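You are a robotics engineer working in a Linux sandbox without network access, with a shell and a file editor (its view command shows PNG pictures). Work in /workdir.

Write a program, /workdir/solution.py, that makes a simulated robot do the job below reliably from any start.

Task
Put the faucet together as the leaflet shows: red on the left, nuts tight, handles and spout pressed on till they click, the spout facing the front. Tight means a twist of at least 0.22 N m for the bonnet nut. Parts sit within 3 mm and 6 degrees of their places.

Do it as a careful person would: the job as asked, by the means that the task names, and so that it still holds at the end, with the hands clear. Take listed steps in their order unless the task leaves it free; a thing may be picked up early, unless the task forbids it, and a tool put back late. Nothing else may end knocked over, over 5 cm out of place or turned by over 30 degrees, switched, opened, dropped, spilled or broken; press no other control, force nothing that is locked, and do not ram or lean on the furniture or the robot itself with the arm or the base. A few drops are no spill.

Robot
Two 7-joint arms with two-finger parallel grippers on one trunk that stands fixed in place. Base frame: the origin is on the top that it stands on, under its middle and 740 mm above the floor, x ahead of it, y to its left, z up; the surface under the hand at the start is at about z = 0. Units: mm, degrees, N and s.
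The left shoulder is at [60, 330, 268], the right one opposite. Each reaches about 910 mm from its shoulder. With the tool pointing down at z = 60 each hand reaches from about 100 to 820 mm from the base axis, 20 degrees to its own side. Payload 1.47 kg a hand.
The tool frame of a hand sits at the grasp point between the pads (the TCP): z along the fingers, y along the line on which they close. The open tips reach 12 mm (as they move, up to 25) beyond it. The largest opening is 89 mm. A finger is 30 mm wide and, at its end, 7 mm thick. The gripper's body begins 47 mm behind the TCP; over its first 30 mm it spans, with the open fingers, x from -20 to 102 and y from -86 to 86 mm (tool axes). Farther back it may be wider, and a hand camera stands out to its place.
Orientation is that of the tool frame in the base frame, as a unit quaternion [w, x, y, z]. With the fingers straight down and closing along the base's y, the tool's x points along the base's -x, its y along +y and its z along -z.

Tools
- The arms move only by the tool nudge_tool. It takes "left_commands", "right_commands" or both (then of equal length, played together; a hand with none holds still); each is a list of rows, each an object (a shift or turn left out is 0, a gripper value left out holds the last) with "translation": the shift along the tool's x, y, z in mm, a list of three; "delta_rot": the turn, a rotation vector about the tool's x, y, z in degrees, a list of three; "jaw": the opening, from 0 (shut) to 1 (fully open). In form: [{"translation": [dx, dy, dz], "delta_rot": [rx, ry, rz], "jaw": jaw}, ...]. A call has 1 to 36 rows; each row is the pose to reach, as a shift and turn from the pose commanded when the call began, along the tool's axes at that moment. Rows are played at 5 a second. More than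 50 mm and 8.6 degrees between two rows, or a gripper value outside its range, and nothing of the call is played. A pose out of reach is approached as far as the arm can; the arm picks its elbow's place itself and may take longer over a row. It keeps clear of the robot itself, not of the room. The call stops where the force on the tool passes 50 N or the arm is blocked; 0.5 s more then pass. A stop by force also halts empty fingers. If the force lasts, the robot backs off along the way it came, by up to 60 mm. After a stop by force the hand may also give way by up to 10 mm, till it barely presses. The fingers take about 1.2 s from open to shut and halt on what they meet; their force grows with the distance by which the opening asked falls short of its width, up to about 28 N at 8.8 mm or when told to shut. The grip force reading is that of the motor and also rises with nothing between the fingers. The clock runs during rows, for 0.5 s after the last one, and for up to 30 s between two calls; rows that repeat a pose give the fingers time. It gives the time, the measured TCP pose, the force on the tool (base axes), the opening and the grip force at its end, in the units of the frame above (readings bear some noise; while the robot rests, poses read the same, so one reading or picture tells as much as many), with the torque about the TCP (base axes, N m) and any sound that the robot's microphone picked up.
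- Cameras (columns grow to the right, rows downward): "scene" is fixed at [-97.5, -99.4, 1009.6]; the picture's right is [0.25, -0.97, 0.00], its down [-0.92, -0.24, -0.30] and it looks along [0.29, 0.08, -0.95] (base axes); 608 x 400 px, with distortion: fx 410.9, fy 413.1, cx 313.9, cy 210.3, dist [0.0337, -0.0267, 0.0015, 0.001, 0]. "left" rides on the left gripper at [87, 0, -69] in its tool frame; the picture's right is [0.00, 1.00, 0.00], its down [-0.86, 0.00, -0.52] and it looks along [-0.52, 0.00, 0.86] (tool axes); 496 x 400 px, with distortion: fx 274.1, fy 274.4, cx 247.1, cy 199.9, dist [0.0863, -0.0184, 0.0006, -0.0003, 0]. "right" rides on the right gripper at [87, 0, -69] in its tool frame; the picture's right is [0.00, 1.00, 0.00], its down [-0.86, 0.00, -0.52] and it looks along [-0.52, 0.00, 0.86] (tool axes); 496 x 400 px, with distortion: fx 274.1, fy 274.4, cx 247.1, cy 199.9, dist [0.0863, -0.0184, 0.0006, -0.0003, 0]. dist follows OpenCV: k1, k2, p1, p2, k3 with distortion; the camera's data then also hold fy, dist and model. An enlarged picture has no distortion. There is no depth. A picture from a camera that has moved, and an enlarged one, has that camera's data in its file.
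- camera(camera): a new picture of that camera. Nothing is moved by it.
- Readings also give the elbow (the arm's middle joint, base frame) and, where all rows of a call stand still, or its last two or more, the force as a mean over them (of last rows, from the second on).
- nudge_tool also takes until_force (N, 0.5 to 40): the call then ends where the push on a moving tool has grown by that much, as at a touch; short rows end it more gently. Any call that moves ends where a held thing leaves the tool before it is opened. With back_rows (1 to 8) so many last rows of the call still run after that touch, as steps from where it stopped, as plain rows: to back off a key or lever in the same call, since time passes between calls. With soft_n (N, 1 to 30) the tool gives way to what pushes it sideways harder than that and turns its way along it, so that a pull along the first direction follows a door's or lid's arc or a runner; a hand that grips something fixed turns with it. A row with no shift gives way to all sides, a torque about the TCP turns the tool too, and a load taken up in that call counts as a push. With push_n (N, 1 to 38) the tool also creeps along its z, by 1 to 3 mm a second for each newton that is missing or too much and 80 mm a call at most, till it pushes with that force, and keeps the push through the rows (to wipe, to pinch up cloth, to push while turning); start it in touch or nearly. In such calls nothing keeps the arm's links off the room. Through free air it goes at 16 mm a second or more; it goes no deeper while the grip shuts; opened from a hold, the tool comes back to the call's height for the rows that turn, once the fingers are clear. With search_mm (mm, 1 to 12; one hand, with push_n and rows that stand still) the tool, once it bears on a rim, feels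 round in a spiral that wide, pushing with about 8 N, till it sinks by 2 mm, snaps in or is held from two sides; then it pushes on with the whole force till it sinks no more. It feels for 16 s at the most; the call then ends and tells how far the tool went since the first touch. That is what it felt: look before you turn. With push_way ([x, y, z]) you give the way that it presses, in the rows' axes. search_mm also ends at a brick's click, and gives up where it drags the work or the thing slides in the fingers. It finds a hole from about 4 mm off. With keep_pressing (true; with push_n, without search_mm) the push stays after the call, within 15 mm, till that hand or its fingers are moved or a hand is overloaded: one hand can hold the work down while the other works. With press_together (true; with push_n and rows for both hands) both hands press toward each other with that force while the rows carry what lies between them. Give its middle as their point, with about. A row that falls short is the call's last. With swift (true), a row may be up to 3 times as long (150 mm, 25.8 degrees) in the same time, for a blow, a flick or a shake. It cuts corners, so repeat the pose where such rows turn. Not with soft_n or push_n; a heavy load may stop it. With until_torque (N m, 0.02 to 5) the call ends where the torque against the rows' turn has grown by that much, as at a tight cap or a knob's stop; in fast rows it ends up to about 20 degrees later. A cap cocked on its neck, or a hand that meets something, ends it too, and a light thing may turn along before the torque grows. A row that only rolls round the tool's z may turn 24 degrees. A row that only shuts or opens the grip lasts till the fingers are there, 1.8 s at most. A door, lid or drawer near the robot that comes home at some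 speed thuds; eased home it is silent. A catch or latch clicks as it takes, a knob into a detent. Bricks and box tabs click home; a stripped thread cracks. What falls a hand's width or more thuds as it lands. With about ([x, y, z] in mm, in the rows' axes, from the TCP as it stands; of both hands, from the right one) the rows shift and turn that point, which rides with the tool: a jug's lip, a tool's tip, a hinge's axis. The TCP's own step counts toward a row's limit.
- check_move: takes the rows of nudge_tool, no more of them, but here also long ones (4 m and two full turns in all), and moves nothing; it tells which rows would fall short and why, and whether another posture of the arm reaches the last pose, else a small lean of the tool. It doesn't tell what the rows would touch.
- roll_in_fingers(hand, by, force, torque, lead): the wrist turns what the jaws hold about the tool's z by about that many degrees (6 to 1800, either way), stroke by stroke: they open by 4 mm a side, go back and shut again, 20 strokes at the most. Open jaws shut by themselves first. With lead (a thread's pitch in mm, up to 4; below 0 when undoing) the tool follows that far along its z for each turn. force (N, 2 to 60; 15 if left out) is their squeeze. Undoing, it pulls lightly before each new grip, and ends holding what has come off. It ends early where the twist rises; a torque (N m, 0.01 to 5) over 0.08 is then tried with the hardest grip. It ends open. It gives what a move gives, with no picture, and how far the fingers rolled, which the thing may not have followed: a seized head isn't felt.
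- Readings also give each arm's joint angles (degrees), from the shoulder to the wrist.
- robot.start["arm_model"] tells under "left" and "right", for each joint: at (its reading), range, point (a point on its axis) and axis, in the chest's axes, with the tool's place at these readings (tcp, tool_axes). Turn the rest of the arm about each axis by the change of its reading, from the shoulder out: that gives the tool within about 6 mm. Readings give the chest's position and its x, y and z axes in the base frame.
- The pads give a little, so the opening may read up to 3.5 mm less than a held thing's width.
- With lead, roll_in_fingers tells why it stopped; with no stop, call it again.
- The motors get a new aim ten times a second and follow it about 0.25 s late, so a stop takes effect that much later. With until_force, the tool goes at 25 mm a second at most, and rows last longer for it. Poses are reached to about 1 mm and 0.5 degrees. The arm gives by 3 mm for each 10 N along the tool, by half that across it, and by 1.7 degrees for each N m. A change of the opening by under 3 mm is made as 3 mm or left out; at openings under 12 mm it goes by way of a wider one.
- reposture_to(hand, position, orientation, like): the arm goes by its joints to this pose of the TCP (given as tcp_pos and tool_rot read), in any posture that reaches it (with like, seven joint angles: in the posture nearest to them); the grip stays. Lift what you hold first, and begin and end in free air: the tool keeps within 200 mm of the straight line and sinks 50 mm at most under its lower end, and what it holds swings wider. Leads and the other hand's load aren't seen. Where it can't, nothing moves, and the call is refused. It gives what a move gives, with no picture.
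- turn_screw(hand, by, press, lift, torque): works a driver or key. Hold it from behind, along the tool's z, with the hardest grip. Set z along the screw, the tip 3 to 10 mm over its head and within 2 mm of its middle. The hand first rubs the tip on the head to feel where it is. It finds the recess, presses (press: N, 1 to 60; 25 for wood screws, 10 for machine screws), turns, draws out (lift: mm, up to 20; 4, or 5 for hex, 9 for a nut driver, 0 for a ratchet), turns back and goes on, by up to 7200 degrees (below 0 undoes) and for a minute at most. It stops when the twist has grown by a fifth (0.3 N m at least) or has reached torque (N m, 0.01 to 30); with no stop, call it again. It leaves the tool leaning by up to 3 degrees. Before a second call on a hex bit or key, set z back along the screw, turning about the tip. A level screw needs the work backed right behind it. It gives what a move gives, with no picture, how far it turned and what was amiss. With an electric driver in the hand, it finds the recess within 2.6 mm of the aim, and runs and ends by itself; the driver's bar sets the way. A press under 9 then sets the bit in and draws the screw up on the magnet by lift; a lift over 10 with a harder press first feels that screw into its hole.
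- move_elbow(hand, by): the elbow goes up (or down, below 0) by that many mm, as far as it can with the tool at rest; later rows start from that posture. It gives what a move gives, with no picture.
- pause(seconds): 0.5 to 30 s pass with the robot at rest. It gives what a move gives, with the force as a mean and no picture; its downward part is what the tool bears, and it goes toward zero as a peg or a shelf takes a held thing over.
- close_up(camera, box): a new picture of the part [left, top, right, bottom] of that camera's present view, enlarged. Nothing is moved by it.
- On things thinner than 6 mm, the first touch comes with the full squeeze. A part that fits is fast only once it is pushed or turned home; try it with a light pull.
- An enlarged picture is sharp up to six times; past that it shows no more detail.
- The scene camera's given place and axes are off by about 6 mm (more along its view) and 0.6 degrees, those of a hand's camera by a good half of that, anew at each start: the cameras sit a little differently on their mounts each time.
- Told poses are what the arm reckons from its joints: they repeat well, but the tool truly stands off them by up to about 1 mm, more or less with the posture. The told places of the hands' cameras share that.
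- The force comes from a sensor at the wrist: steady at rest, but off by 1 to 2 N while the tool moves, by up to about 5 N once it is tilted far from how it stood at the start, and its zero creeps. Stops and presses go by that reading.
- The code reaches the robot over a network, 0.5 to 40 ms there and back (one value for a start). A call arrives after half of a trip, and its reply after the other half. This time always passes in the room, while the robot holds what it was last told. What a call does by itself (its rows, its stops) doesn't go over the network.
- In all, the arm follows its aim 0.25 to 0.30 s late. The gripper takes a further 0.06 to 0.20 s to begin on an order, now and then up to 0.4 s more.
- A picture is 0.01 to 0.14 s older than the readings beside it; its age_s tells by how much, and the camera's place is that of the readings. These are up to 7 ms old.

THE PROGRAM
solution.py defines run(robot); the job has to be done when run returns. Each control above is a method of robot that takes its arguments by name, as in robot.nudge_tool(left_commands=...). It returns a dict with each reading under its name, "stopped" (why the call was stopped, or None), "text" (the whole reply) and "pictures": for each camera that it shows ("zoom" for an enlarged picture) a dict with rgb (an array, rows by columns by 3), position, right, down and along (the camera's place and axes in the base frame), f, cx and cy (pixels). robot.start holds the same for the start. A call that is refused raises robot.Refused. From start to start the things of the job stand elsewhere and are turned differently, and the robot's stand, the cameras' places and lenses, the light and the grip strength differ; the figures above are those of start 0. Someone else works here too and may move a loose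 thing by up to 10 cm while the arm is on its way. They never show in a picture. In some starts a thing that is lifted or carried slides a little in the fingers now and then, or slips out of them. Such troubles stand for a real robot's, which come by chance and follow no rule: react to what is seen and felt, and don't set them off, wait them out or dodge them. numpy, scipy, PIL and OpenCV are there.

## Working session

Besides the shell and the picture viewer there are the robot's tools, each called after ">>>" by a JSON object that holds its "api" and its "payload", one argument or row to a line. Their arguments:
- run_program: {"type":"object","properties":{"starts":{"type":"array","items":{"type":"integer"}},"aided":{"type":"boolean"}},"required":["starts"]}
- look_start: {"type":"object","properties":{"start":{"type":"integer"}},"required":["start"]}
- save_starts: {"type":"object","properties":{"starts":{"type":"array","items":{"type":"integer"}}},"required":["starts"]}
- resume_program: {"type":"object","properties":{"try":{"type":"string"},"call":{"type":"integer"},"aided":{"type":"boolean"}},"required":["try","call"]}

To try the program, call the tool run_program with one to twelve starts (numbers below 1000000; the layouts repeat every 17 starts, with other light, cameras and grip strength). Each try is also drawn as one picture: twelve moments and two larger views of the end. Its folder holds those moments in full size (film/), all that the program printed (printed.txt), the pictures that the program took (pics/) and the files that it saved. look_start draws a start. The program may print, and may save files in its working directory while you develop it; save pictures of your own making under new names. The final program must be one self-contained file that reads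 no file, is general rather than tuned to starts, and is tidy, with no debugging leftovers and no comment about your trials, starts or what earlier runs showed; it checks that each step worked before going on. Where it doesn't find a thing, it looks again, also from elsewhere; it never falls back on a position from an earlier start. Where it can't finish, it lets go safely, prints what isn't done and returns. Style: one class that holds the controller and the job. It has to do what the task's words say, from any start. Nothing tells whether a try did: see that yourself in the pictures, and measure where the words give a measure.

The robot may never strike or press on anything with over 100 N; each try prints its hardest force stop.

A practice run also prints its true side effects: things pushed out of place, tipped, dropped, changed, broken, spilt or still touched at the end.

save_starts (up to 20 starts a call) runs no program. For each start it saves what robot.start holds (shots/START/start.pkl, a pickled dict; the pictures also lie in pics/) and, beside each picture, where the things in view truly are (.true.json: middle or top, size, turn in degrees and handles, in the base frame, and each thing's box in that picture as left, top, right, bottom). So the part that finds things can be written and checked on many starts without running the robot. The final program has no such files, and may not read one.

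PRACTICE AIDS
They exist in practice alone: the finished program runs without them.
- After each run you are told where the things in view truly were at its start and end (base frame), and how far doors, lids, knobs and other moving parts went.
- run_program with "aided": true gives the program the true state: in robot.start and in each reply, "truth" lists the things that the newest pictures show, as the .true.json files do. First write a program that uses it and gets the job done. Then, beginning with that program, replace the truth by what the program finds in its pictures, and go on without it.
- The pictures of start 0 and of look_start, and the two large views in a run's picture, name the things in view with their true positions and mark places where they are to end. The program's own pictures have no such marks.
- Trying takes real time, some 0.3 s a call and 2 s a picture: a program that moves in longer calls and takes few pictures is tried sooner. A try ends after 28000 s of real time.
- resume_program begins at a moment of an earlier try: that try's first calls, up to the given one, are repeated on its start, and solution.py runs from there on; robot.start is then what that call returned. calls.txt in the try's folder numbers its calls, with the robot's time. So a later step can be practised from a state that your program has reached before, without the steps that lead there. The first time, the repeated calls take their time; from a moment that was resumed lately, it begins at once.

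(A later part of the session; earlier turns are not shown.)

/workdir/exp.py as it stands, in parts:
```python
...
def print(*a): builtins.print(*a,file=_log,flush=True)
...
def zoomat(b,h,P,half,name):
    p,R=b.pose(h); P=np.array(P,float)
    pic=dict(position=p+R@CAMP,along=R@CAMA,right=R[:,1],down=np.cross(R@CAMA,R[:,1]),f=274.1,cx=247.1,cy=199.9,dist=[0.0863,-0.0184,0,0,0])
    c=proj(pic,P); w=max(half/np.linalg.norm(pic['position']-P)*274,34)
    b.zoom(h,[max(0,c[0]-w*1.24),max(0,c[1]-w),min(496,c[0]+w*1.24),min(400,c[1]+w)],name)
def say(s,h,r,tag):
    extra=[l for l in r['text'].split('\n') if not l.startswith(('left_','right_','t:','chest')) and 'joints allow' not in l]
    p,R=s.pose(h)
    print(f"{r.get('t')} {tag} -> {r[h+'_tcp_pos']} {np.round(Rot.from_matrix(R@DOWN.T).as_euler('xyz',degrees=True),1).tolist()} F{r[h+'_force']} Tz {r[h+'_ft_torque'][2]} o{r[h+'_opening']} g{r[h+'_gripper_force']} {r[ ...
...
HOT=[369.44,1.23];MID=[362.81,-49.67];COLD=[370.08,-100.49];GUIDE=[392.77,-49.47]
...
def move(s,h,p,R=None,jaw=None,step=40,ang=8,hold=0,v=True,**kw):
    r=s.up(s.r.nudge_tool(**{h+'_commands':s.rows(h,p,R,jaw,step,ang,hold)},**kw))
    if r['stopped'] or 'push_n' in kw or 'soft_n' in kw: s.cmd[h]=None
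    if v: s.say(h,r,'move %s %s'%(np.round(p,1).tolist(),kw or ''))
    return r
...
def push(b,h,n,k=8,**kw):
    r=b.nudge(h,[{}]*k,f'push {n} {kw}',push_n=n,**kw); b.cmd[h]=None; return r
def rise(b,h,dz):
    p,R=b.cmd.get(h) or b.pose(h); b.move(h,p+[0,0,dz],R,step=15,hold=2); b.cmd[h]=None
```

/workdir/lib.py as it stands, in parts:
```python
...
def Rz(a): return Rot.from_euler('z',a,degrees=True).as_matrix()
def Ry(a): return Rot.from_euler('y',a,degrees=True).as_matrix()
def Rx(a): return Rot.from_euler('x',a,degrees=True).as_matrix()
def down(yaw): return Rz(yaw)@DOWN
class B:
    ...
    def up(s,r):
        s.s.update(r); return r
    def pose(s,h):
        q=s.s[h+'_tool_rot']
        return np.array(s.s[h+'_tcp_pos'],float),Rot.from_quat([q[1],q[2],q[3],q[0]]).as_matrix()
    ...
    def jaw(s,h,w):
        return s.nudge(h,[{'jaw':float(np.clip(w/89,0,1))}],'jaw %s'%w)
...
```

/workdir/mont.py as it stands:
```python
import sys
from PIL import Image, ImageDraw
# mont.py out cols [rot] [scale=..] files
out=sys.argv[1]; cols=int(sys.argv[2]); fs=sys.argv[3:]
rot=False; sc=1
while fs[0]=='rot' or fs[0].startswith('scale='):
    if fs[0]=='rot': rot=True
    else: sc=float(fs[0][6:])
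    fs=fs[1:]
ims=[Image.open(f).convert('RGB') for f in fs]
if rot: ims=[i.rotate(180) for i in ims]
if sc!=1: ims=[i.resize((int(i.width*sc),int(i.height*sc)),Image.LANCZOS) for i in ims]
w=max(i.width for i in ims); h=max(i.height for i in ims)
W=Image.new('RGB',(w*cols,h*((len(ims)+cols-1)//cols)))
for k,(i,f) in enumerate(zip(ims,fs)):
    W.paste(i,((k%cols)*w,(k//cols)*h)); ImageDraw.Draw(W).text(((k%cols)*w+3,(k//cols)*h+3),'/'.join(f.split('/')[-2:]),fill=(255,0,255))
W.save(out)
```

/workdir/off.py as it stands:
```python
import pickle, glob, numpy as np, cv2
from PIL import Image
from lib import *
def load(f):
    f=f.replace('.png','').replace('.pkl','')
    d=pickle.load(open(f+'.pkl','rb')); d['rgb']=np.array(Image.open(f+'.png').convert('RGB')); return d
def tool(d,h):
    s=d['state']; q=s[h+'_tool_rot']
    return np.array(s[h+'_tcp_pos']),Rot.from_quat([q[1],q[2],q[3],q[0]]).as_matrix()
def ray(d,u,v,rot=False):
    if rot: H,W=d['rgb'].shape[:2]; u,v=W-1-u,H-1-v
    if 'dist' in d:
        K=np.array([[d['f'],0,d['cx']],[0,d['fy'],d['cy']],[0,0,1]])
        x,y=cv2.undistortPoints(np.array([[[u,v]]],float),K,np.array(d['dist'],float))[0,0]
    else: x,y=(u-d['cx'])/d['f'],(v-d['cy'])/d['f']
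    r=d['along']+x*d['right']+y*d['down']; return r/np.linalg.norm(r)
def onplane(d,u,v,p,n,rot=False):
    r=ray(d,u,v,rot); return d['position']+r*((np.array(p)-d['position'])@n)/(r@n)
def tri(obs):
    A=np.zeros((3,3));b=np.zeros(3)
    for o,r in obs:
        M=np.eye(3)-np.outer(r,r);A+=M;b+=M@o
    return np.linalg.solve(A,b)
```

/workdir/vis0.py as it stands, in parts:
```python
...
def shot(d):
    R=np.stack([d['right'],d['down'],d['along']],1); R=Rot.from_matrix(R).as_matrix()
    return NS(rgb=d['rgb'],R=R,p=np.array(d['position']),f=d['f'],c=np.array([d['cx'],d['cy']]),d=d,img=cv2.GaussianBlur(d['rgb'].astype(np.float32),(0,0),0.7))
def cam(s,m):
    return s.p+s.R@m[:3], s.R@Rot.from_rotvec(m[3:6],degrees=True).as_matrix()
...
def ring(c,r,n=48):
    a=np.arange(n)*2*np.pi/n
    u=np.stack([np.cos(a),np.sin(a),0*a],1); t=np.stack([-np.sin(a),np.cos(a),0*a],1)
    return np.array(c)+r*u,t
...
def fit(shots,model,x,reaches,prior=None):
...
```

```bash
cd /workdir; R=runs/009_start0; cat $R/log.txt; tail -1 $R/calls.txt; python3 mont.py v/a.png 5 rot scale=0.7 $R/{bell_grip,bell_hover,bell_on,collar_grip,collar_hover,collar_on,handle_grip,handle_hover,handle_on,handle_on2}.png
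```

```text
147.8 move [369.6,1.4,168.0]  -> [370.2,1.1,168.6] [-0.0,-1.1,132.4] F[0.2,0.1,-0.2] Tz -0.01 o49.1 g0.1  
[78.0, 1.1, -31.7, 126.2, 2.1, 52.8, 92.7]
150.4 move [369.4,1.2,170.0]  -> [368.9,1.5,169.7] [-0.2,0.2,-149.9] F[0.3,0.1,-0.2] Tz -0.01 o49.1 g0.1  
155.8 move [240.6,-86.3,39.6]  -> [240.0,-86.0,39.5] [0.1,-0.2,-120.1] F[0.1,0.1,-0.1] Tz -0.01 o60.3 g0.1  
157.9 jaw 0 -> [240.0,-85.9,39.6] [0.1,-0.2,-120.1] F[0.1,-0.1,0.0] Tz 0.0 o41.6 g27.2  
159.8 move [240.6,-86.3,170.0]  -> [240.4,-86.1,170.4] [0.2,0.0,-120.1] F[0.2,0.3,-0.9] Tz -0.01 o41.6 g27.0  
164.6 move [369.4,1.2,151.6]  -> [369.1,0.9,151.4] [0.0,-0.3,-0.3] F[-0.1,-0.1,-0.4] Tz 0.0 o41.6 g27.5  
165.5 move [369.7,1.2,151.6]  -> [369.1,1.0,151.6] [0.0,-0.3,-0.2] F[0.1,-0.2,-0.4] Tz 0.0 o41.6 g27.1  
166.5 move [370.0,1.2,151.6]  -> [369.0,1.0,151.6] [0.0,-0.3,-0.2] F[0.2,0.0,-0.8] Tz 0.0 o41.6 g27.1  
167.4 move [370.3,1.2,151.6]  -> [370.3,1.2,151.3] [0.0,-0.3,-0.2] F[0.2,-0.2,-0.3] Tz 0.0 o41.6 g27.0  
168.4 move [370.0,1.2,151.6]  -> [370.2,1.2,151.3] [0.0,-0.3,-0.2] F[0.1,0.1,-0.7] Tz 0.0 o41.6 g27.4  
169.3 move [369.7,1.2,151.6]  -> [369.0,1.1,151.1] [0.0,-0.3,-0.2] F[0.2,0.1,-0.8] Tz 0.0 o41.6 g26.8  
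170.3 move [369.4,1.2,151.6]  -> [369.0,1.0,151.1] [0.0,-0.3,-0.2] F[0.2,-0.1,-0.5] Tz 0.0 o41.6 g27.0  
171.2 move [369.4,1.5,151.6]  -> [369.1,2.0,150.9] [0.0,-0.3,-0.2] F[0.1,-0.2,-0.6] Tz 0.01 o41.6 g27.1  
172.2 move [369.4,1.8,151.6]  -> [369.1,2.0,150.9] [0.0,-0.3,-0.2] F[0.0,0.0,-0.6] Tz 0.01 o41.6 g27.7  
173.2 move [369.4,1.5,151.6]  -> [369.1,2.0,150.9] [0.0,-0.3,-0.2] F[0.0,-0.2,-0.4] Tz 0.01 o41.6 g27.8  
174.1 move [369.4,1.2,151.6]  -> [369.1,2.0,150.9] [0.0,-0.3,-0.2] F[0.0,-0.2,-0.3] Tz 0.01 o41.6 g27.6  
178.0 move [369.4,1.2,74.6] {'until_force': 5} -> [369.3,0.7,83.1] [0.0,-0.3,-0.3] F[0.1,-0.1,-0.1] Tz -0.01 o41.2 g26.3 stopped in row 16 (right hand): the force on the tool changed by as much as was asked; the commanded pose now lies on the row's line,as far along as the tool got ["stopped in row 16 (right hand): the force on the tool changed by as much as was asked; the commanded pose now lies on the row's line,as far along as the tool got"]
179.1 jaw 54 -> [369.1,1.7,83.0] [0.0,-0.3,-0.3] F[0.1,0.0,0.2] Tz 0.0 o53.6 g0.0  
181.2 move [369.1,1.7,163.0]  -> [369.7,2.0,163.3] [-0.1,0.1,-0.2] F[0.0,0.1,-0.3] Tz 0.0 o53.6 g0.1  
187.4 move [430.4,-220.1,34.3]  -> [430.5,-220.6,34.3] [0.1,0.0,-44.9] F[0.2,0.0,0.1] Tz 0.01 o49.6 g0.0  
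188.9 jaw 0 -> [430.5,-220.6,34.4] [0.1,0.0,-44.9] F[0.1,0.1,0.3] Tz 0.01 o34.4 g27.7  
190.8 move [430.4,-220.1,170.0]  -> [429.7,-220.5,170.1] [0.1,0.0,-44.9] F[0.0,-0.2,-0.6] Tz 0.0 o34.4 g27.9  
193.9 move [362.8,-49.7,114.3]  -> [362.7,-50.8,114.3] [0.3,0.2,-89.8] F[0.3,0.1,-0.2] Tz -0.01 o34.4 g28.3  
195.9 move [362.8,-49.7,69.3] {'until_force': 5} -> [362.8,-49.9,91.9] [0.3,0.2,-89.8] F[-0.6,-0.4,1.4] Tz -0.02 o34.4 g27.9 stopped in row 7 (right hand): the force on the tool changed by as much as was asked; the commanded pose now lies on the row's line,as far along as the tool got ["stopped in row 7 (right hand): the force on the tool changed by as much as was asked; the commanded pose now lies on the row's line,as far along as the tool got"]
197.2 jaw 39 -> [362.9,-49.9,92.0] [0.3,0.2,-89.9] F[0.0,-0.2,0.4] Tz -0.01 o38.4 g0.0  
199.3 move [362.9,-49.9,172.0]  -> [363.0,-50.1,172.3] [0.3,0.2,-89.8] F[-0.1,0.1,-0.1] Tz -0.01 o38.4 g0.1  
205.3 move [344.3,-280.7,33.6]  -> [343.6,-280.6,33.4] [-0.1,-0.1,-123.1] F[0.2,0.0,0.2] Tz 0.0 o71.5 g0.1  
207.3 jaw 0 -> [343.5,-280.6,33.5] [-0.1,-0.1,-123.1] F[-0.1,-0.1,0.6] Tz 0.0 o55.6 g27.2  
209.2 move [344.3,-280.7,170.0]  -> [343.9,-280.8,170.0] [-0.1,-0.1,-123.1] F[0.1,-0.2,-0.3] Tz 0.0 o55.6 g27.2  
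214.1 move [369.4,1.2,145.6]  -> [369.2,1.6,145.2] [0.1,0.2,-0.2] F[0.0,0.0,-0.5] Tz -0.01 o55.6 g26.6  
215.4 move [369.4,1.2,133.6]  -> [369.3,1.1,132.9] [0.1,0.2,-0.2] F[0.2,-0.1,-0.8] Tz 0.0 o55.6 g27.4  
216.6 move [369.4,1.2,130.6]  -> [369.3,1.0,129.8] [0.1,0.1,-0.2] F[0.2,0.0,-0.6] Tz 0.0 o55.6 g26.7  
217.7 move [369.4,1.2,127.6]  -> [369.5,1.1,127.0] [0.1,0.1,-0.2] F[0.3,0.0,-0.5] Tz -0.01 o55.6 g26.9  
218.9 move [369.4,1.2,124.6]  -> [369.5,1.2,124.0] [0.1,0.1,-0.2] F[0.3,0.2,-0.7] Tz -0.01 o55.6 g27.0  
220.0 move [369.4,1.2,121.6]  -> [369.3,1.0,121.2] [0.1,0.2,-0.2] F[0.0,-0.2,-0.7] Tz 0.0 o55.6 g27.3  
221.2 move [369.4,1.2,118.6]  -> [369.4,1.2,120.1] [-0.0,0.1,-0.2] F[-2.6,-1.5,5.3] Tz -0.01 o55.6 g26.8  
222.3 move [369.4,1.2,115.6]  -> [369.4,1.3,120.0] [-0.0,0.2,-0.3] F[-6.3,-5.2,14.6] Tz -0.01 o55.6 g27.4  
223.5 move [369.4,1.2,112.6]  -> [370.3,1.5,117.7] [-0.0,0.2,-0.3] F[-5.1,-6.0,15.9] Tz 0.0 o55.6 g27.3  
224.7 move [369.4,1.2,109.6]  -> [370.8,1.3,115.2] [0.2,0.1,-0.3] F[-4.2,-5.4,15.8] Tz 0.0 o55.6 g27.2  
225.8 move [369.4,1.2,106.6]  -> [371.6,1.3,113.1] [0.3,0.0,-0.3] F[-2.9,-4.8,16.5] Tz 0.01 o55.6 g26.9  
227.0 move [369.4,1.2,103.6]  -> [372.0,1.6,110.3] [0.3,0.0,-0.3] F[-2.3,-4.9,16.5] Tz 0.02 o55.6 g27.0  
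228.1 move [369.4,1.2,100.6]  -> [371.9,1.6,107.7] [0.5,-0.1,-0.3] F[-1.2,-4.1,16.5] Tz 0.0 o55.6 g26.7  
229.6 jaw 68 -> [371.8,1.5,107.8] [0.5,0.0,-0.3] F[0.1,0.0,0.0] Tz 0.0 o67.6 g0.1  
231.4 move [369.4,1.2,160.6]  -> [369.4,0.6,159.8] [-0.1,0.2,-0.2] F[0.1,-0.1,0.3] Tz 0.0 o67.6 g0.0  
122 231.4 s close_up
```

View /workdir/v/a.png

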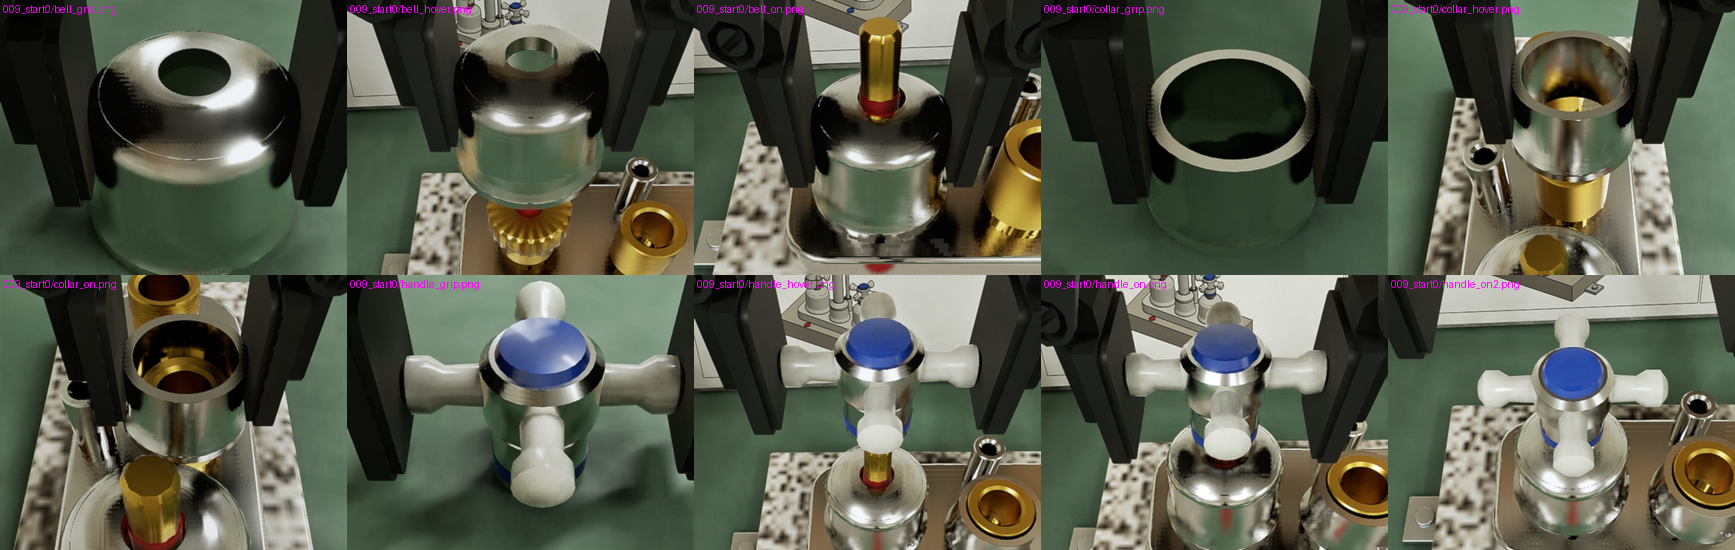

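```bash
cd /workdir
sed -i "s/extra=\[l for l in r\['text'\].split('\\\\n') if not l.startswith(('left_','right_','t:','chest')) and/extra=[l for l in r['text'].split('\\\\n') if not l.startswith(('left_','right_','t:','chest','stopped')) and/" exp.py
cat > t3.py <<'EOF'
from vis0 import *
np.set_printoptions(precision=2,suppress=True,linewidth=150)
S=[shot(load('runs/005_start0/'+n)) for n in ('spout1','spout2','spout3','rod')]
def model(x,s):
    m=x[6:12]; R=Rz(x[5])@Ry(x[4])@Rx(x[3]); Ra,zc=x[12],x[13]
    a=np.radians(np.arange(5,150,5)); z=np.arange(40,105,4.)
    C=np.r_[np.c_[0*z,0*z,z],np.c_[Ra-Ra*np.cos(a),0*a,zc+Ra*np.sin(a)]]@R.T+x[:3]
    T=np.r_[np.c_[0*z,0*z,1+0*z],np.c_[np.sin(a),0*a,np.cos(a)]]@R.T
    n=np.cross(T,C-cam(s,m)[0]); n/=np.linalg.norm(n,axis=1,keepdims=True)
    P2,T2=ring([0,0,26],17)
    return np.r_[C+x[14]*n,C-x[14]*n,P2@R.T+x[:3]],np.r_[T,T,T2@R.T],m
x0=[420,219.5,5,0,1,198]+[0]*6+[42.5,106.5,9]
x,r,_=fit(S,model,x0,[14,10,6,4,3,2],lambda x:np.r_[x[6:9]/3,x[9:12]/.3,(x[2]-5)*10]); print(x,r)
EOF
python3 t3.py
cat lib.py exp.py > solution.py; cat >> solution.py <<'EOF'
def run(robot):
    b=B(robot); h='right'; b.cmd={}
    b.jaw(h,0)
    b.move(h,[*HOT,146],down(0),hold=1)
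    b.move(h,[*HOT,130],down(0),step=3,until_force=3)
    for n in (10,15,20,25,30,38): r=push(b,h,n,5)
    print(r.keys())
    rise(b,h,110)
    a=np.radians(198); G=np.array([420.5,219.7])+42.5*np.array([np.cos(a),np.sin(a)])+[-2,-.7]
    b.move('left',[250,600,350],v=False)
    b.move(h,[*G,240],down(-162),jaw=50)
    b.move(h,[*G,160],down(-162),step=15,hold=2)
    b.cam(h,'spout_pre')
    b.jaw(h,0)
    b.move(h,[*G,290],down(-162),step=10)
    G=np.array(MID)-[44.5,0]
    b.move(h,[*G,290],down(-180))
    b.move(h,[*G,235],down(-180),hold=2)
    b.cam(h,'spout_hover'); zoomat(b,h,[*MID,80],45,'spout_hoverz')
    b.move(h,[*G,195],down(-180),step=3,until_force=8)
    push(b,h,12,5,search_mm=5)
    zoomat(b,h,[*MID,80],45,'spout_in')
    b.jaw(h,40); rise(b,h,50); b.jaw(h,0)
    b.move(h,[*G,215],down(-180),step=3,until_force=3)
    for n in (10,15,20,25,30,38): push(b,h,n,5)
    rise(b,h,30)
    b.jaw(h,40)
    zoomat(b,h,[*MID,80],45,'spout_in2')
    K=[329,303.5]
    b.move(h,[*K,260],down(-180))
    b.move(h,[*K,127],down(-180),step=15,hold=2)
    b.cam(h,'rod_pre')
    b.jaw(h,0)
    b.move(h,[*K,260],down(-180),step=10)
    b.move(h,[GUIDE[0]+30,60,260],down(-180))
    b.move(h,[*GUIDE,260],down(-180))
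    b.move(h,[*GUIDE,197],down(-180),step=10,hold=2)
    b.cam(h,'rod_hover'); zoomat(b,h,[*GUIDE,80],30,'rod_hoverz')
EOF
```

```text
[420.34 219.41   5.01  -0.1    1.29 198.43   0.45   3.16   4.15   0.8    0.05  -0.04  41.5  106.14   8.74] 0.29791435434653885
```

>>> {"api": "resume_program", "payload": {
  "try": "runs/009_start0",
  "call": 122,
  "aided": true
}}

```text
start 0: the program ran to its end; ended at 321 s after 46 calls; force stops 0; side effects: fc rod is still touched; picture: runs/010_start0/film.png
truly, at the start (base frame, mm): hot cartridge middle [284.0, -5.0, 28.0], turned 160.0 degrees; trim bell middle [217.0, 51.0, 18.0], turned -128.0 degrees; cold cartridge middle [161.0, 274.0, 28.0], turned 174.0 degrees; trim bell middle [240.0, -87.0, 18.0], turned -48.0 degrees; spout collar middle [430.0, -221.0, 12.0], turned -44.0 degrees; lift rod middle [327.0, 302.0, 66.0], turned -72.0 degrees; bonnet nut middle [257.0, -159.0, 7.0], turned -119.0 degrees; hot handle middle [369.0, -370.0, 16.0], turned -88.0 degrees; bonnet nut middle [137.0, -233.0, 7.0], turned -98.0 degrees; cold handle middle [344.0, -281.0, 16.0], turned -123.0 degrees; faucet spout middle [382.0, 207.0, 84.0], turned -72.0 degrees; drilled block middle [375.0, 246.0, 14.0], turned -72.0 degrees; leaflet middle [602.0, -75.0, 133.0], turned -87.0 degrees
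truly, at the end (base frame, mm): trim bell middle [217.0, 51.0, 18.0], turned -128.0 degrees; cold cartridge middle [161.0, 274.0, 28.0], turned 174.0 degrees; trim bell middle [370.0, 1.0, 62.0], turned 73.0 degrees; spout collar middle [362.0, -50.0, 56.0], turned -90.0 degrees; lift rod middle [390.0, -59.0, 135.0], turned -76.0 degrees; hot handle middle [369.0, -370.0, 16.0], turned -88.0 degrees; bonnet nut middle [137.0, -233.0, 7.0], turned -98.0 degrees; cold handle middle [370.0, 1.0, 101.0], turned 0.0 degrees; faucet spout middle [324.0, -52.0, 125.0], turned -87.0 degrees; leaflet middle [602.0, -75.0, 133.0], turned -87.0 degrees; drilled block middle [373.0, 242.0, 14.0], turned -70.0 degrees
```

```bash
cd /workdir; R=runs/010_start0; cut -c1-260 $R/log.txt; tail -1 $R/calls.txt; python3 mont.py v/a.png 4 rot scale=0.8 $R/{spout_pre,spout_hover,spout_hoverz,spout_in,spout_in2,rod_pre,rod_hover,rod_hoverz}.png
```

```text
233.3 jaw 0 -> [369.4,0.4,159.5] [-0.1,0.2,-0.2] F[-0.1,0.1,0.2] Tz -0.01 o0.0 g20.3  
234.3 move [369.4,1.2,146.0]  -> [369.4,2.2,146.3] [-0.2,0.2,0.2] F[0.4,0.1,0.2] Tz -0.01 o0.0 g20.6  
235.6 move [369.4,1.2,130.0] {'until_force': 3} -> [370.0,2.0,141.8] [-0.2,0.2,0.2] F[0.0,-0.1,0.7] Tz 0.0 o0.0 g21.4 stopped in row 4 (right hand): the force on the tool changed by as much as was asked; the commanded pose now lies on the row's line,as far alo
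237.2 push 10 {} -> [370.2,2.2,141.6] [-0.2,0.3,0.2] F[-4.0,-4.2,12.0] Tz 0.0 o0.0 g22.2  
238.7 push 15 {} -> [370.2,2.2,141.6] [-0.2,0.2,0.2] F[-3.6,-4.4,13.6] Tz 0.0 o0.0 g22.0  
240.3 push 20 {} -> [370.1,2.3,141.5] [-0.1,0.1,0.1] F[-5.8,-6.5,19.2] Tz 0.0 o0.0 g21.8  
241.8 push 25 {} -> [370.2,2.4,141.3] [-0.1,0.2,0.1] F[-7.6,-7.4,24.1] Tz 0.0 o0.0 g22.2  
243.4 push 30 {} -> [370.1,2.4,140.4] [-0.2,0.3,0.1] F[-11.1,-10.4,32.8] Tz 0.01 o0.0 g22.0  ['heard: snap']
244.9 push 38 {} -> [370.1,2.5,140.4] [-0.2,0.3,0.1] F[-13.1,-12.2,38.2] Tz 0.01 o0.0 g21.8  
dict_keys(['stopped', 'text', 't', 'left_tcp_pos', 'left_tool_rot', 'left_force', 'left_mean force', 'left_ft_torque', 'left_opening', 'left_gripper_force', 'left_joint angles', 'left_elbow', 'right_tcp_pos', 'right_tool_rot', 'right_force', 'right_mean force'
247.5 move [370.1,2.5,250.4]  -> [369.1,1.5,236.5] [-0.0,-0.1,0.2] F[0.4,-0.1,0.2] Tz -0.02 o0.0 g20.0  
254.1 move [378.1,205.9,240.0]  -> [378.1,205.5,239.4] [-0.1,-0.3,-162.1] F[0.3,0.0,0.2] Tz 0.0 o50.0 g0.0  
256.2 move [378.1,205.9,160.0]  -> [378.5,206.0,160.0] [-0.1,-0.2,-161.9] F[0.0,0.1,0.3] Tz -0.01 o50.0 g0.0  
257.9 jaw 0 -> [378.5,206.0,160.0] [-0.1,-0.2,-161.9] F[0.6,0.1,0.5] Tz -0.01 o17.6 g27.7  
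261.1 move [378.1,205.9,290.0]  -> [378.2,205.5,290.1] [-0.2,-0.3,-162.1] F[0.4,0.0,-1.4] Tz -0.02 o17.6 g28.2  
263.0 move [318.3,-49.7,290.0]  -> [317.8,-49.5,289.9] [-0.3,-0.2,179.9] F[-0.3,0.2,-1.2] Tz 0.0 o17.6 g28.0  
264.4 move [318.3,-49.7,235.0]  -> [318.1,-49.5,234.8] [-0.2,-0.2,179.9] F[0.3,0.1,-1.6] Tz 0.0 o17.6 g27.5  
268.1 move [318.3,-49.7,195.0] {'until_force': 8} -> [318.5,-49.4,201.3] [-0.2,-0.2,179.9] F[0.2,-0.3,-0.1] Tz -0.02 o17.6 g27.6 stopped in row 14 (right hand): the force on the tool changed by as much as was asked; the commanded pose now lies on the row's lin
285.3 push 12 {'search_mm': 5} -> [321.7,-53.1,200.3] [-0.3,0.5,-177.3] F[-1.7,1.0,7.7] Tz 0.03 o17.6 g28.5  ['the right tool went since the first touch: [3.0,-3.9,-1.0]']
287.4 jaw 40 -> [321.7,-53.1,200.3] [-0.3,0.5,-177.3] F[0.1,0.1,0.2] Tz -0.01 o40.0 g0.0  
289.2 move [321.7,-53.1,250.3]  -> [321.3,-54.3,245.5] [-0.2,-0.1,-177.3] F[0.3,0.0,-0.1] Tz -0.01 o40.0 g0.0  
290.5 jaw 0 -> [321.3,-54.3,245.4] [-0.2,-0.1,-177.3] F[0.1,0.3,0.5] Tz -0.01 o0.0 g21.8  
292.9 move [318.3,-49.7,215.0] {'until_force': 3} -> [318.8,-50.5,225.4] [-0.1,-0.1,-179.3] F[0.3,0.0,1.2] Tz -0.02 o0.0 g22.3 stopped in row 10 (right hand): the force on the tool changed by as much as was asked; the commanded pose now lies on the row's line,
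294.5 push 10 {} -> [319.4,-50.4,225.0] [0.1,0.1,-179.5] F[-2.1,0.2,8.6] Tz -0.01 o0.0 g22.4  
296.1 push 15 {} -> [319.6,-49.9,224.9] [0.1,0.1,-179.5] F[-3.9,-0.3,14.6] Tz -0.04 o0.0 g22.0  
297.6 push 20 {} -> [320.3,-49.4,224.6] [0.0,0.1,-179.4] F[-5.9,-0.5,20.3] Tz -0.03 o0.0 g22.2  
299.2 push 25 {} -> [325.3,-49.4,226.2] [-0.2,1.3,-179.8] F[6.8,-1.0,25.4] Tz -0.03 o0.0 g22.4  ['heard: snap']
300.7 push 30 {} -> [325.3,-49.3,226.2] [-0.2,1.3,-179.8] F[6.1,-1.7,27.7] Tz -0.03 o0.0 g22.0  
302.3 push 38 {} -> [325.3,-49.3,226.1] [-0.2,1.3,-179.8] F[1.9,-3.6,38.2] Tz -0.01 o0.0 g22.2  
303.8 move [325.3,-49.3,256.1]  -> [319.7,-51.3,235.8] [0.2,0.1,-179.7] F[0.5,0.1,0.2] Tz -0.02 o0.0 g22.6  
305.2 jaw 40 -> [319.7,-51.2,235.7] [0.2,0.1,-179.7] F[0.1,0.1,-0.1] Tz -0.02 o40.0 g0.1  
307.9 move [329.0,303.5,260.0]  -> [327.6,293.1,258.5] [0.0,0.0,-179.7] F[0.3,-0.1,0.2] Tz 0.0 o40.0 g0.1  ['right hand out of reach,approached as far as the arm can: row 9 (row 9: the arm is stretched; short by 11.0 mm and 0.0 degrees)']
310.6 move [329.0,303.5,127.0]  -> [328.1,293.4,126.1] [0.0,0.0,-179.7] F[0.1,-0.3,0.4] Tz 0.0 o40.0 g0.0  
312.1 jaw 0 -> [327.8,293.7,126.6] [-0.3,0.0,-179.7] F[-0.2,1.9,0.4] Tz -0.01 o14.0 g28.0  
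315.5 move [329.0,303.5,260.0]  -> [327.3,293.1,258.7] [0.0,0.0,-179.7] F[0.2,0.0,0.1] Tz 0.0 o13.6 g28.2  
317.7 move [422.8,60.0,260.0]  -> [422.5,49.7,258.6] [0.0,0.0,-179.7] F[0.0,0.0,-0.1] Tz 0.0 o13.6 g27.9  
318.8 move [392.8,-49.5,260.0]  -> [392.4,-60.0,258.5] [-0.1,0.0,-179.7] F[0.2,0.1,0.4] Tz 0.01 o13.6 g27.9  
321.2 move [392.8,-49.5,197.0]  -> [393.0,-59.9,196.0] [0.0,0.0,-179.7] F[0.0,0.1,0.6] Tz -0.01 o13.6 g28.2  
168 321.3 s close_up
```

View /workdir/v/a.png

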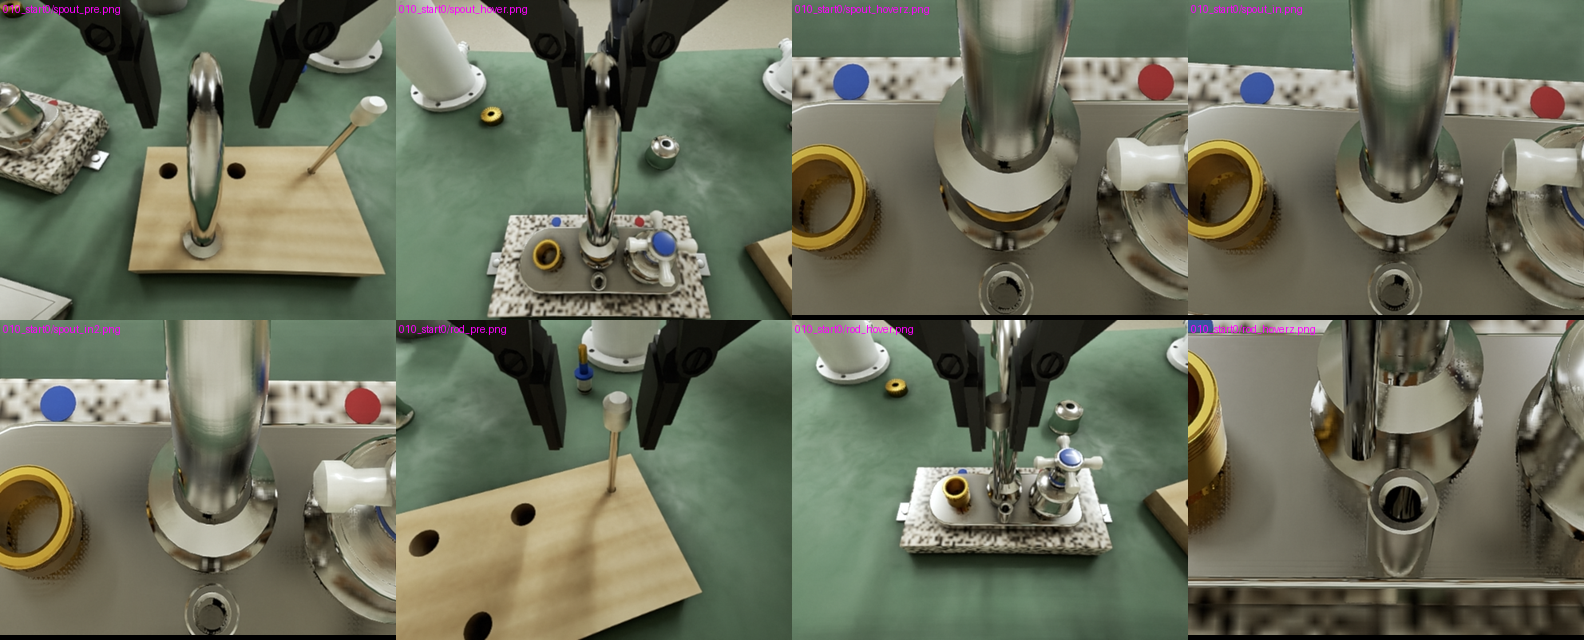

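```bash
cd /workdir
cat lib.py exp.py > solution.py; cat >> solution.py <<'EOF'
def run(robot):
    b=B(robot); h='right'; b.cmd={}
    print('arm_model' in robot.start)
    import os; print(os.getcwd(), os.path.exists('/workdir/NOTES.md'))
    for by in (100,170,200,400):
        r=b.up(robot.roll_in_fingers(hand=h,by=by,lead=1.5,torque=0.3)); b.say(h,r,f'roll {by}'); print(r['right_joint angles']); b.cmd={}
        if by<400: b.move(h,b.pose(h)[0],down(-90))
    rise(b,h,150)
    b.move('left',[150,650,350],down(90),v=False)
    b.move(h,[330,-200,250],down(180))
    def chk(h,p,R):
        p0,R0=b.pose(h); w=Rot.from_matrix(R0.T@R).as_rotvec(degrees=True).tolist()
        rows=[{'translation':(R0.T@(np.array(q,float)-p0)).tolist(),'delta_rot':w} for q in ([p[0],p[1],140],p)]
        r=robot.check_move(**{h+'_commands':rows}); return r
    for rad in (110,130,150,180):
        for yaw in (180,90):
            r=chk(h,[60+rad,-330,28],down(yaw)); print('own',rad,yaw,r['text'][:330])
    print(r.keys())
    for p in ([161,274,52],[69,218,52],[180,330,30],[200,390,30],[141,49,40],[100,0,40]):
        for yaw in (180,90):
            print('other',p,yaw,chk(h,p,down(yaw))['text'][:230])
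EOF
grep -n roll runs/008_start0/calls.txt
```

```text
51:51 133.0 s roll_in_fingers
53:53 145.7 s roll_in_fingers
```

>>> {"api": "resume_program", "payload": {
  "try": "runs/008_start0",
  "call": 50,
  "aided": true
}}

```text
start 0: the program ran to its end; ended at 141 s after 30 calls; force stops 0; side effects: none; picture: runs/011_start0/film.png
truly, at the start (base frame, mm): hot cartridge middle [284.0, -5.0, 28.0], turned 160.0 degrees; trim bell middle [217.0, 51.0, 18.0], turned -128.0 degrees; cold cartridge middle [161.0, 274.0, 28.0], turned 174.0 degrees; trim bell middle [240.0, -87.0, 18.0], turned -48.0 degrees; spout collar middle [430.0, -221.0, 12.0], turned -44.0 degrees; lift rod middle [327.0, 302.0, 66.0], turned -72.0 degrees; bonnet nut middle [257.0, -159.0, 7.0], turned -119.0 degrees; hot handle middle [369.0, -370.0, 16.0], turned -88.0 degrees; bonnet nut middle [137.0, -233.0, 7.0], turned -98.0 degrees; cold handle middle [344.0, -281.0, 16.0], turned -123.0 degrees; faucet spout middle [382.0, 207.0, 84.0], turned -72.0 degrees; drilled block middle [375.0, 246.0, 14.0], turned -72.0 degrees; leaflet middle [602.0, -75.0, 133.0], turned -87.0 degrees
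truly, at the end (base frame, mm): hot cartridge middle [370.0, 1.0, 73.0], turned 160.0 degrees; trim bell middle [217.0, 51.0, 18.0], turned -128.0 degrees; cold cartridge middle [161.0, 274.0, 28.0], turned 174.0 degrees; trim bell middle [240.0, -87.0, 18.0], turned -48.0 degrees; spout collar middle [430.0, -221.0, 12.0], turned -44.0 degrees; lift rod middle [327.0, 302.0, 66.0], turned -72.0 degrees; bonnet nut middle [370.0, 1.0, 69.0], turned 93.0 degrees; hot handle middle [369.0, -370.0, 16.0], turned -88.0 degrees; bonnet nut middle [137.0, -233.0, 7.0], turned -98.0 degrees; cold handle middle [344.0, -281.0, 16.0], turned -123.0 degrees; faucet spout middle [382.0, 207.0, 84.0], turned -72.0 degrees; leaflet middle [602.0, -75.0, 133.0], turned -87.0 degrees
```

```bash
cd /workdir; R=runs/011_start0; cut -c1-300 $R/log.txt; ls $R/film; python3 mont.py v/a.png 4 scale=0.6 $R/film/*.png
```

```text
True
/workdir/runs/011_start0 True
65.4 roll 100 -> [368.1,0.7,87.6] [-0.3,-0.0,169.9] F[0.0,0.3,0.1] Tz -0.02 o50.8 g0.0  ['fingers rolled: 100.0','strokes: 2']
[85.8, 11.6, -39.1, 131.4, 11.7, 40.0, 48.5]
68.5 move [368.1,0.7,87.6]  -> [368.5,0.9,87.5] [0.0,0.0,-90.0] F[0.0,0.2,0.1] Tz -0.01 o50.8 g0.1  
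77.7 roll 170 -> [369.8,1.6,87.0] [0.2,-0.0,100.0] F[-0.3,0.1,-0.1] Tz -0.01 o50.8 g0.0  ['fingers rolled: 170.0','strokes: 2']
[64.3, 9.9, -17.5, 130.9, 4.8, 39.7, 123.4]
82.6 move [369.8,1.6,87.0]  -> [370.2,1.5,86.5] [-0.0,-0.2,-89.7] F[-0.1,0.2,-0.2] Tz -0.01 o50.8 g0.0  
91.7 roll 200 -> [369.8,0.9,85.5] [0.0,-0.2,70.0] F[-0.1,0.1,-0.1] Tz -0.01 o50.8 g0.1  ['fingers rolled: 200.0','strokes: 2']
[50.6, 9.5, -3.7, 131.2, 1.1, 39.2, 156.1]
94.1 move [369.8,0.9,85.5]  -> [369.2,1.1,86.3] [0.0,0.0,7.5] F[-0.2,0.1,-0.2] Tz -0.02 o50.8 g0.1  ["right hand out of reach,approached as far as the arm can: row 9 (row 9: the arm would meet the robot's body; short by 0.0 mm and 6.0 degrees)"]
133.3 roll 400 -> [370.0,1.5,85.0] [0.7,0.3,146.8] F[-0.1,-0.3,-0.1] Tz -0.01 o50.8 g0.1  ['fingers rolled: 400.0','strokes: 4']
[97.2, 15.8, -50.6, 129.9, 17.7, 41.9, 67.5]
136.2 move [370.0,1.5,235.0]  -> [369.3,0.9,234.9] [0.7,0.3,146.8] F[0.0,0.1,-0.3] Tz -0.03 o50.8 g0.0  
141.0 move [330,-200,250]  -> [329.8,-199.4,249.6] [-0.1,0.3,179.8] F[0.8,0.4,-0.1] Tz -0.01 o50.8 g0.0  
own 110 180 right hand would fall short: row 1, 2 (row 1: the arm would meet the robot's body; short by 35.0 mm and 0.0 degrees; no clear posture reaches the last pose from here; it does with the tool turned by [0.0, 15.0, 0.0] degrees about the base axes)
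own 110 90 right hand would fall short: row 1, 2 (row 1: the arm would meet the robot's body; short by 43.0 mm and 16.0 degrees; no clear posture reaches the last pose from here)
own 130 180 right hand would fall short: row 2 (row 2: joint 2, 4 at its end (1 is at the shoulder); short by 82.0 mm and 0.0 degrees; another posture of the arm reaches the last pose)
own 130 90 right hand would fall short: row 1, 2 (row 1: the arm would meet the robot's body; short by 20.0 mm and 8.0 degrees; no clear posture reaches the last pose from here; it does with the tool turned by [-21.0, 21.0, 0.0] degrees about the base axes)
own 150 180 right hand would fall short: row 2 (row 2: joint 2, 4 at its end (1 is at the shoulder); short by 55.0 mm and 0.0 degrees; another posture of the arm reaches the last pose)
own 150 90 right hand would fall short: row 2 (row 2: joint 2, 4 at its end (1 is at the shoulder); short by 55.0 mm and 0.0 degrees; no clear posture reaches the last pose from here; it does with the tool turned by [-11.0, 11.0, 0.0] degrees about the base axes)
own 180 180 every row is in reach
own 180 90 every row is in reach
dict_keys(['stopped', 'text', 'every row is in reach', 'truth', 'pictures'])
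other [161, 274, 52] 180 right hand would fall short: row 1, 2 (row 1: the arm would meet the other arm; short by 41.0 mm and 0.0 degrees; no clear posture reaches the last pose from here; it does with the tool turned by [15.0, 0.0, 0.0] degrees about the
other [161, 274, 52] 90 right hand would fall short: row 1, 2 (row 1: the arm would meet the other arm; short by 28.0 mm and 5.0 degrees; no clear posture reaches the last pose from here)
other [69, 218, 52] 180 right hand would fall short: row 1, 2 (row 1: the arm would meet the other arm; short by 79.0 mm and 0.0 degrees; no clear posture reaches the last pose from here; it does with the tool turned by [30.0, 0.0, 0.0] degrees about the
other [69, 218, 52] 90 right hand would fall short: row 1, 2 (row 1: the arm would meet the other arm; short by 87.0 mm and 15.0 degrees; no clear posture reaches the last pose from here; it does with the tool turned by [0.0, 30.0, 0.0] degrees about th
other [180, 330, 30] 180 right hand would fall short: row 1, 2 (row 1: the arm would meet the other arm; short by 15.0 mm and 0.0 degrees; no clear posture reaches the last pose from here; it does with the tool turned by [11.0, 11.0, 0.0] degrees about th
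other [180, 330, 30] 90 right hand would fall short: row 1, 2 (row 1: the arm would meet the other arm; short by 37.0 mm and 6.0 degrees; no clear posture reaches the last pose from here)
other [200, 390, 30] 180 right hand would fall short: row 1, 2 (row 1: the arm is stretched; short by 23.0 mm and 0.0 degrees; no clear posture reaches the last pose from here; it does with the tool turned by [15.0, 0.0, 0.0] degrees about the base axes)
other [200, 390, 30] 90 right hand would fall short: row 1, 2 (row 1: the arm is stretched; short by 23.0 mm and 3.0 degrees; no clear posture reaches the last pose from here; it does with the tool turned by [21.0, 21.0, 0.0] degrees about the base axes)
other [141, 49, 40] 180 every row is in reach
other [141, 49, 40] 90 every row is in reach
other [100, 0, 40] 180 every row is in reach
other [100, 0, 40] 90 right hand would fall short: row 2 (row 2: the arm would meet the robot's body; short by 10.0 mm and 0.0 degrees; no clear posture reaches the last pose from here; it does with the tool turned by [-11.0, 11.0, 0.0] degrees about t
00_0s.png
01_7s.png
02_20s.png
03_26s.png
04_31s.png
05_43s.png
06_49s.png
07_65s.png
08_78s.png
09_92s.png
10_141s.png
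11_141s.png
```

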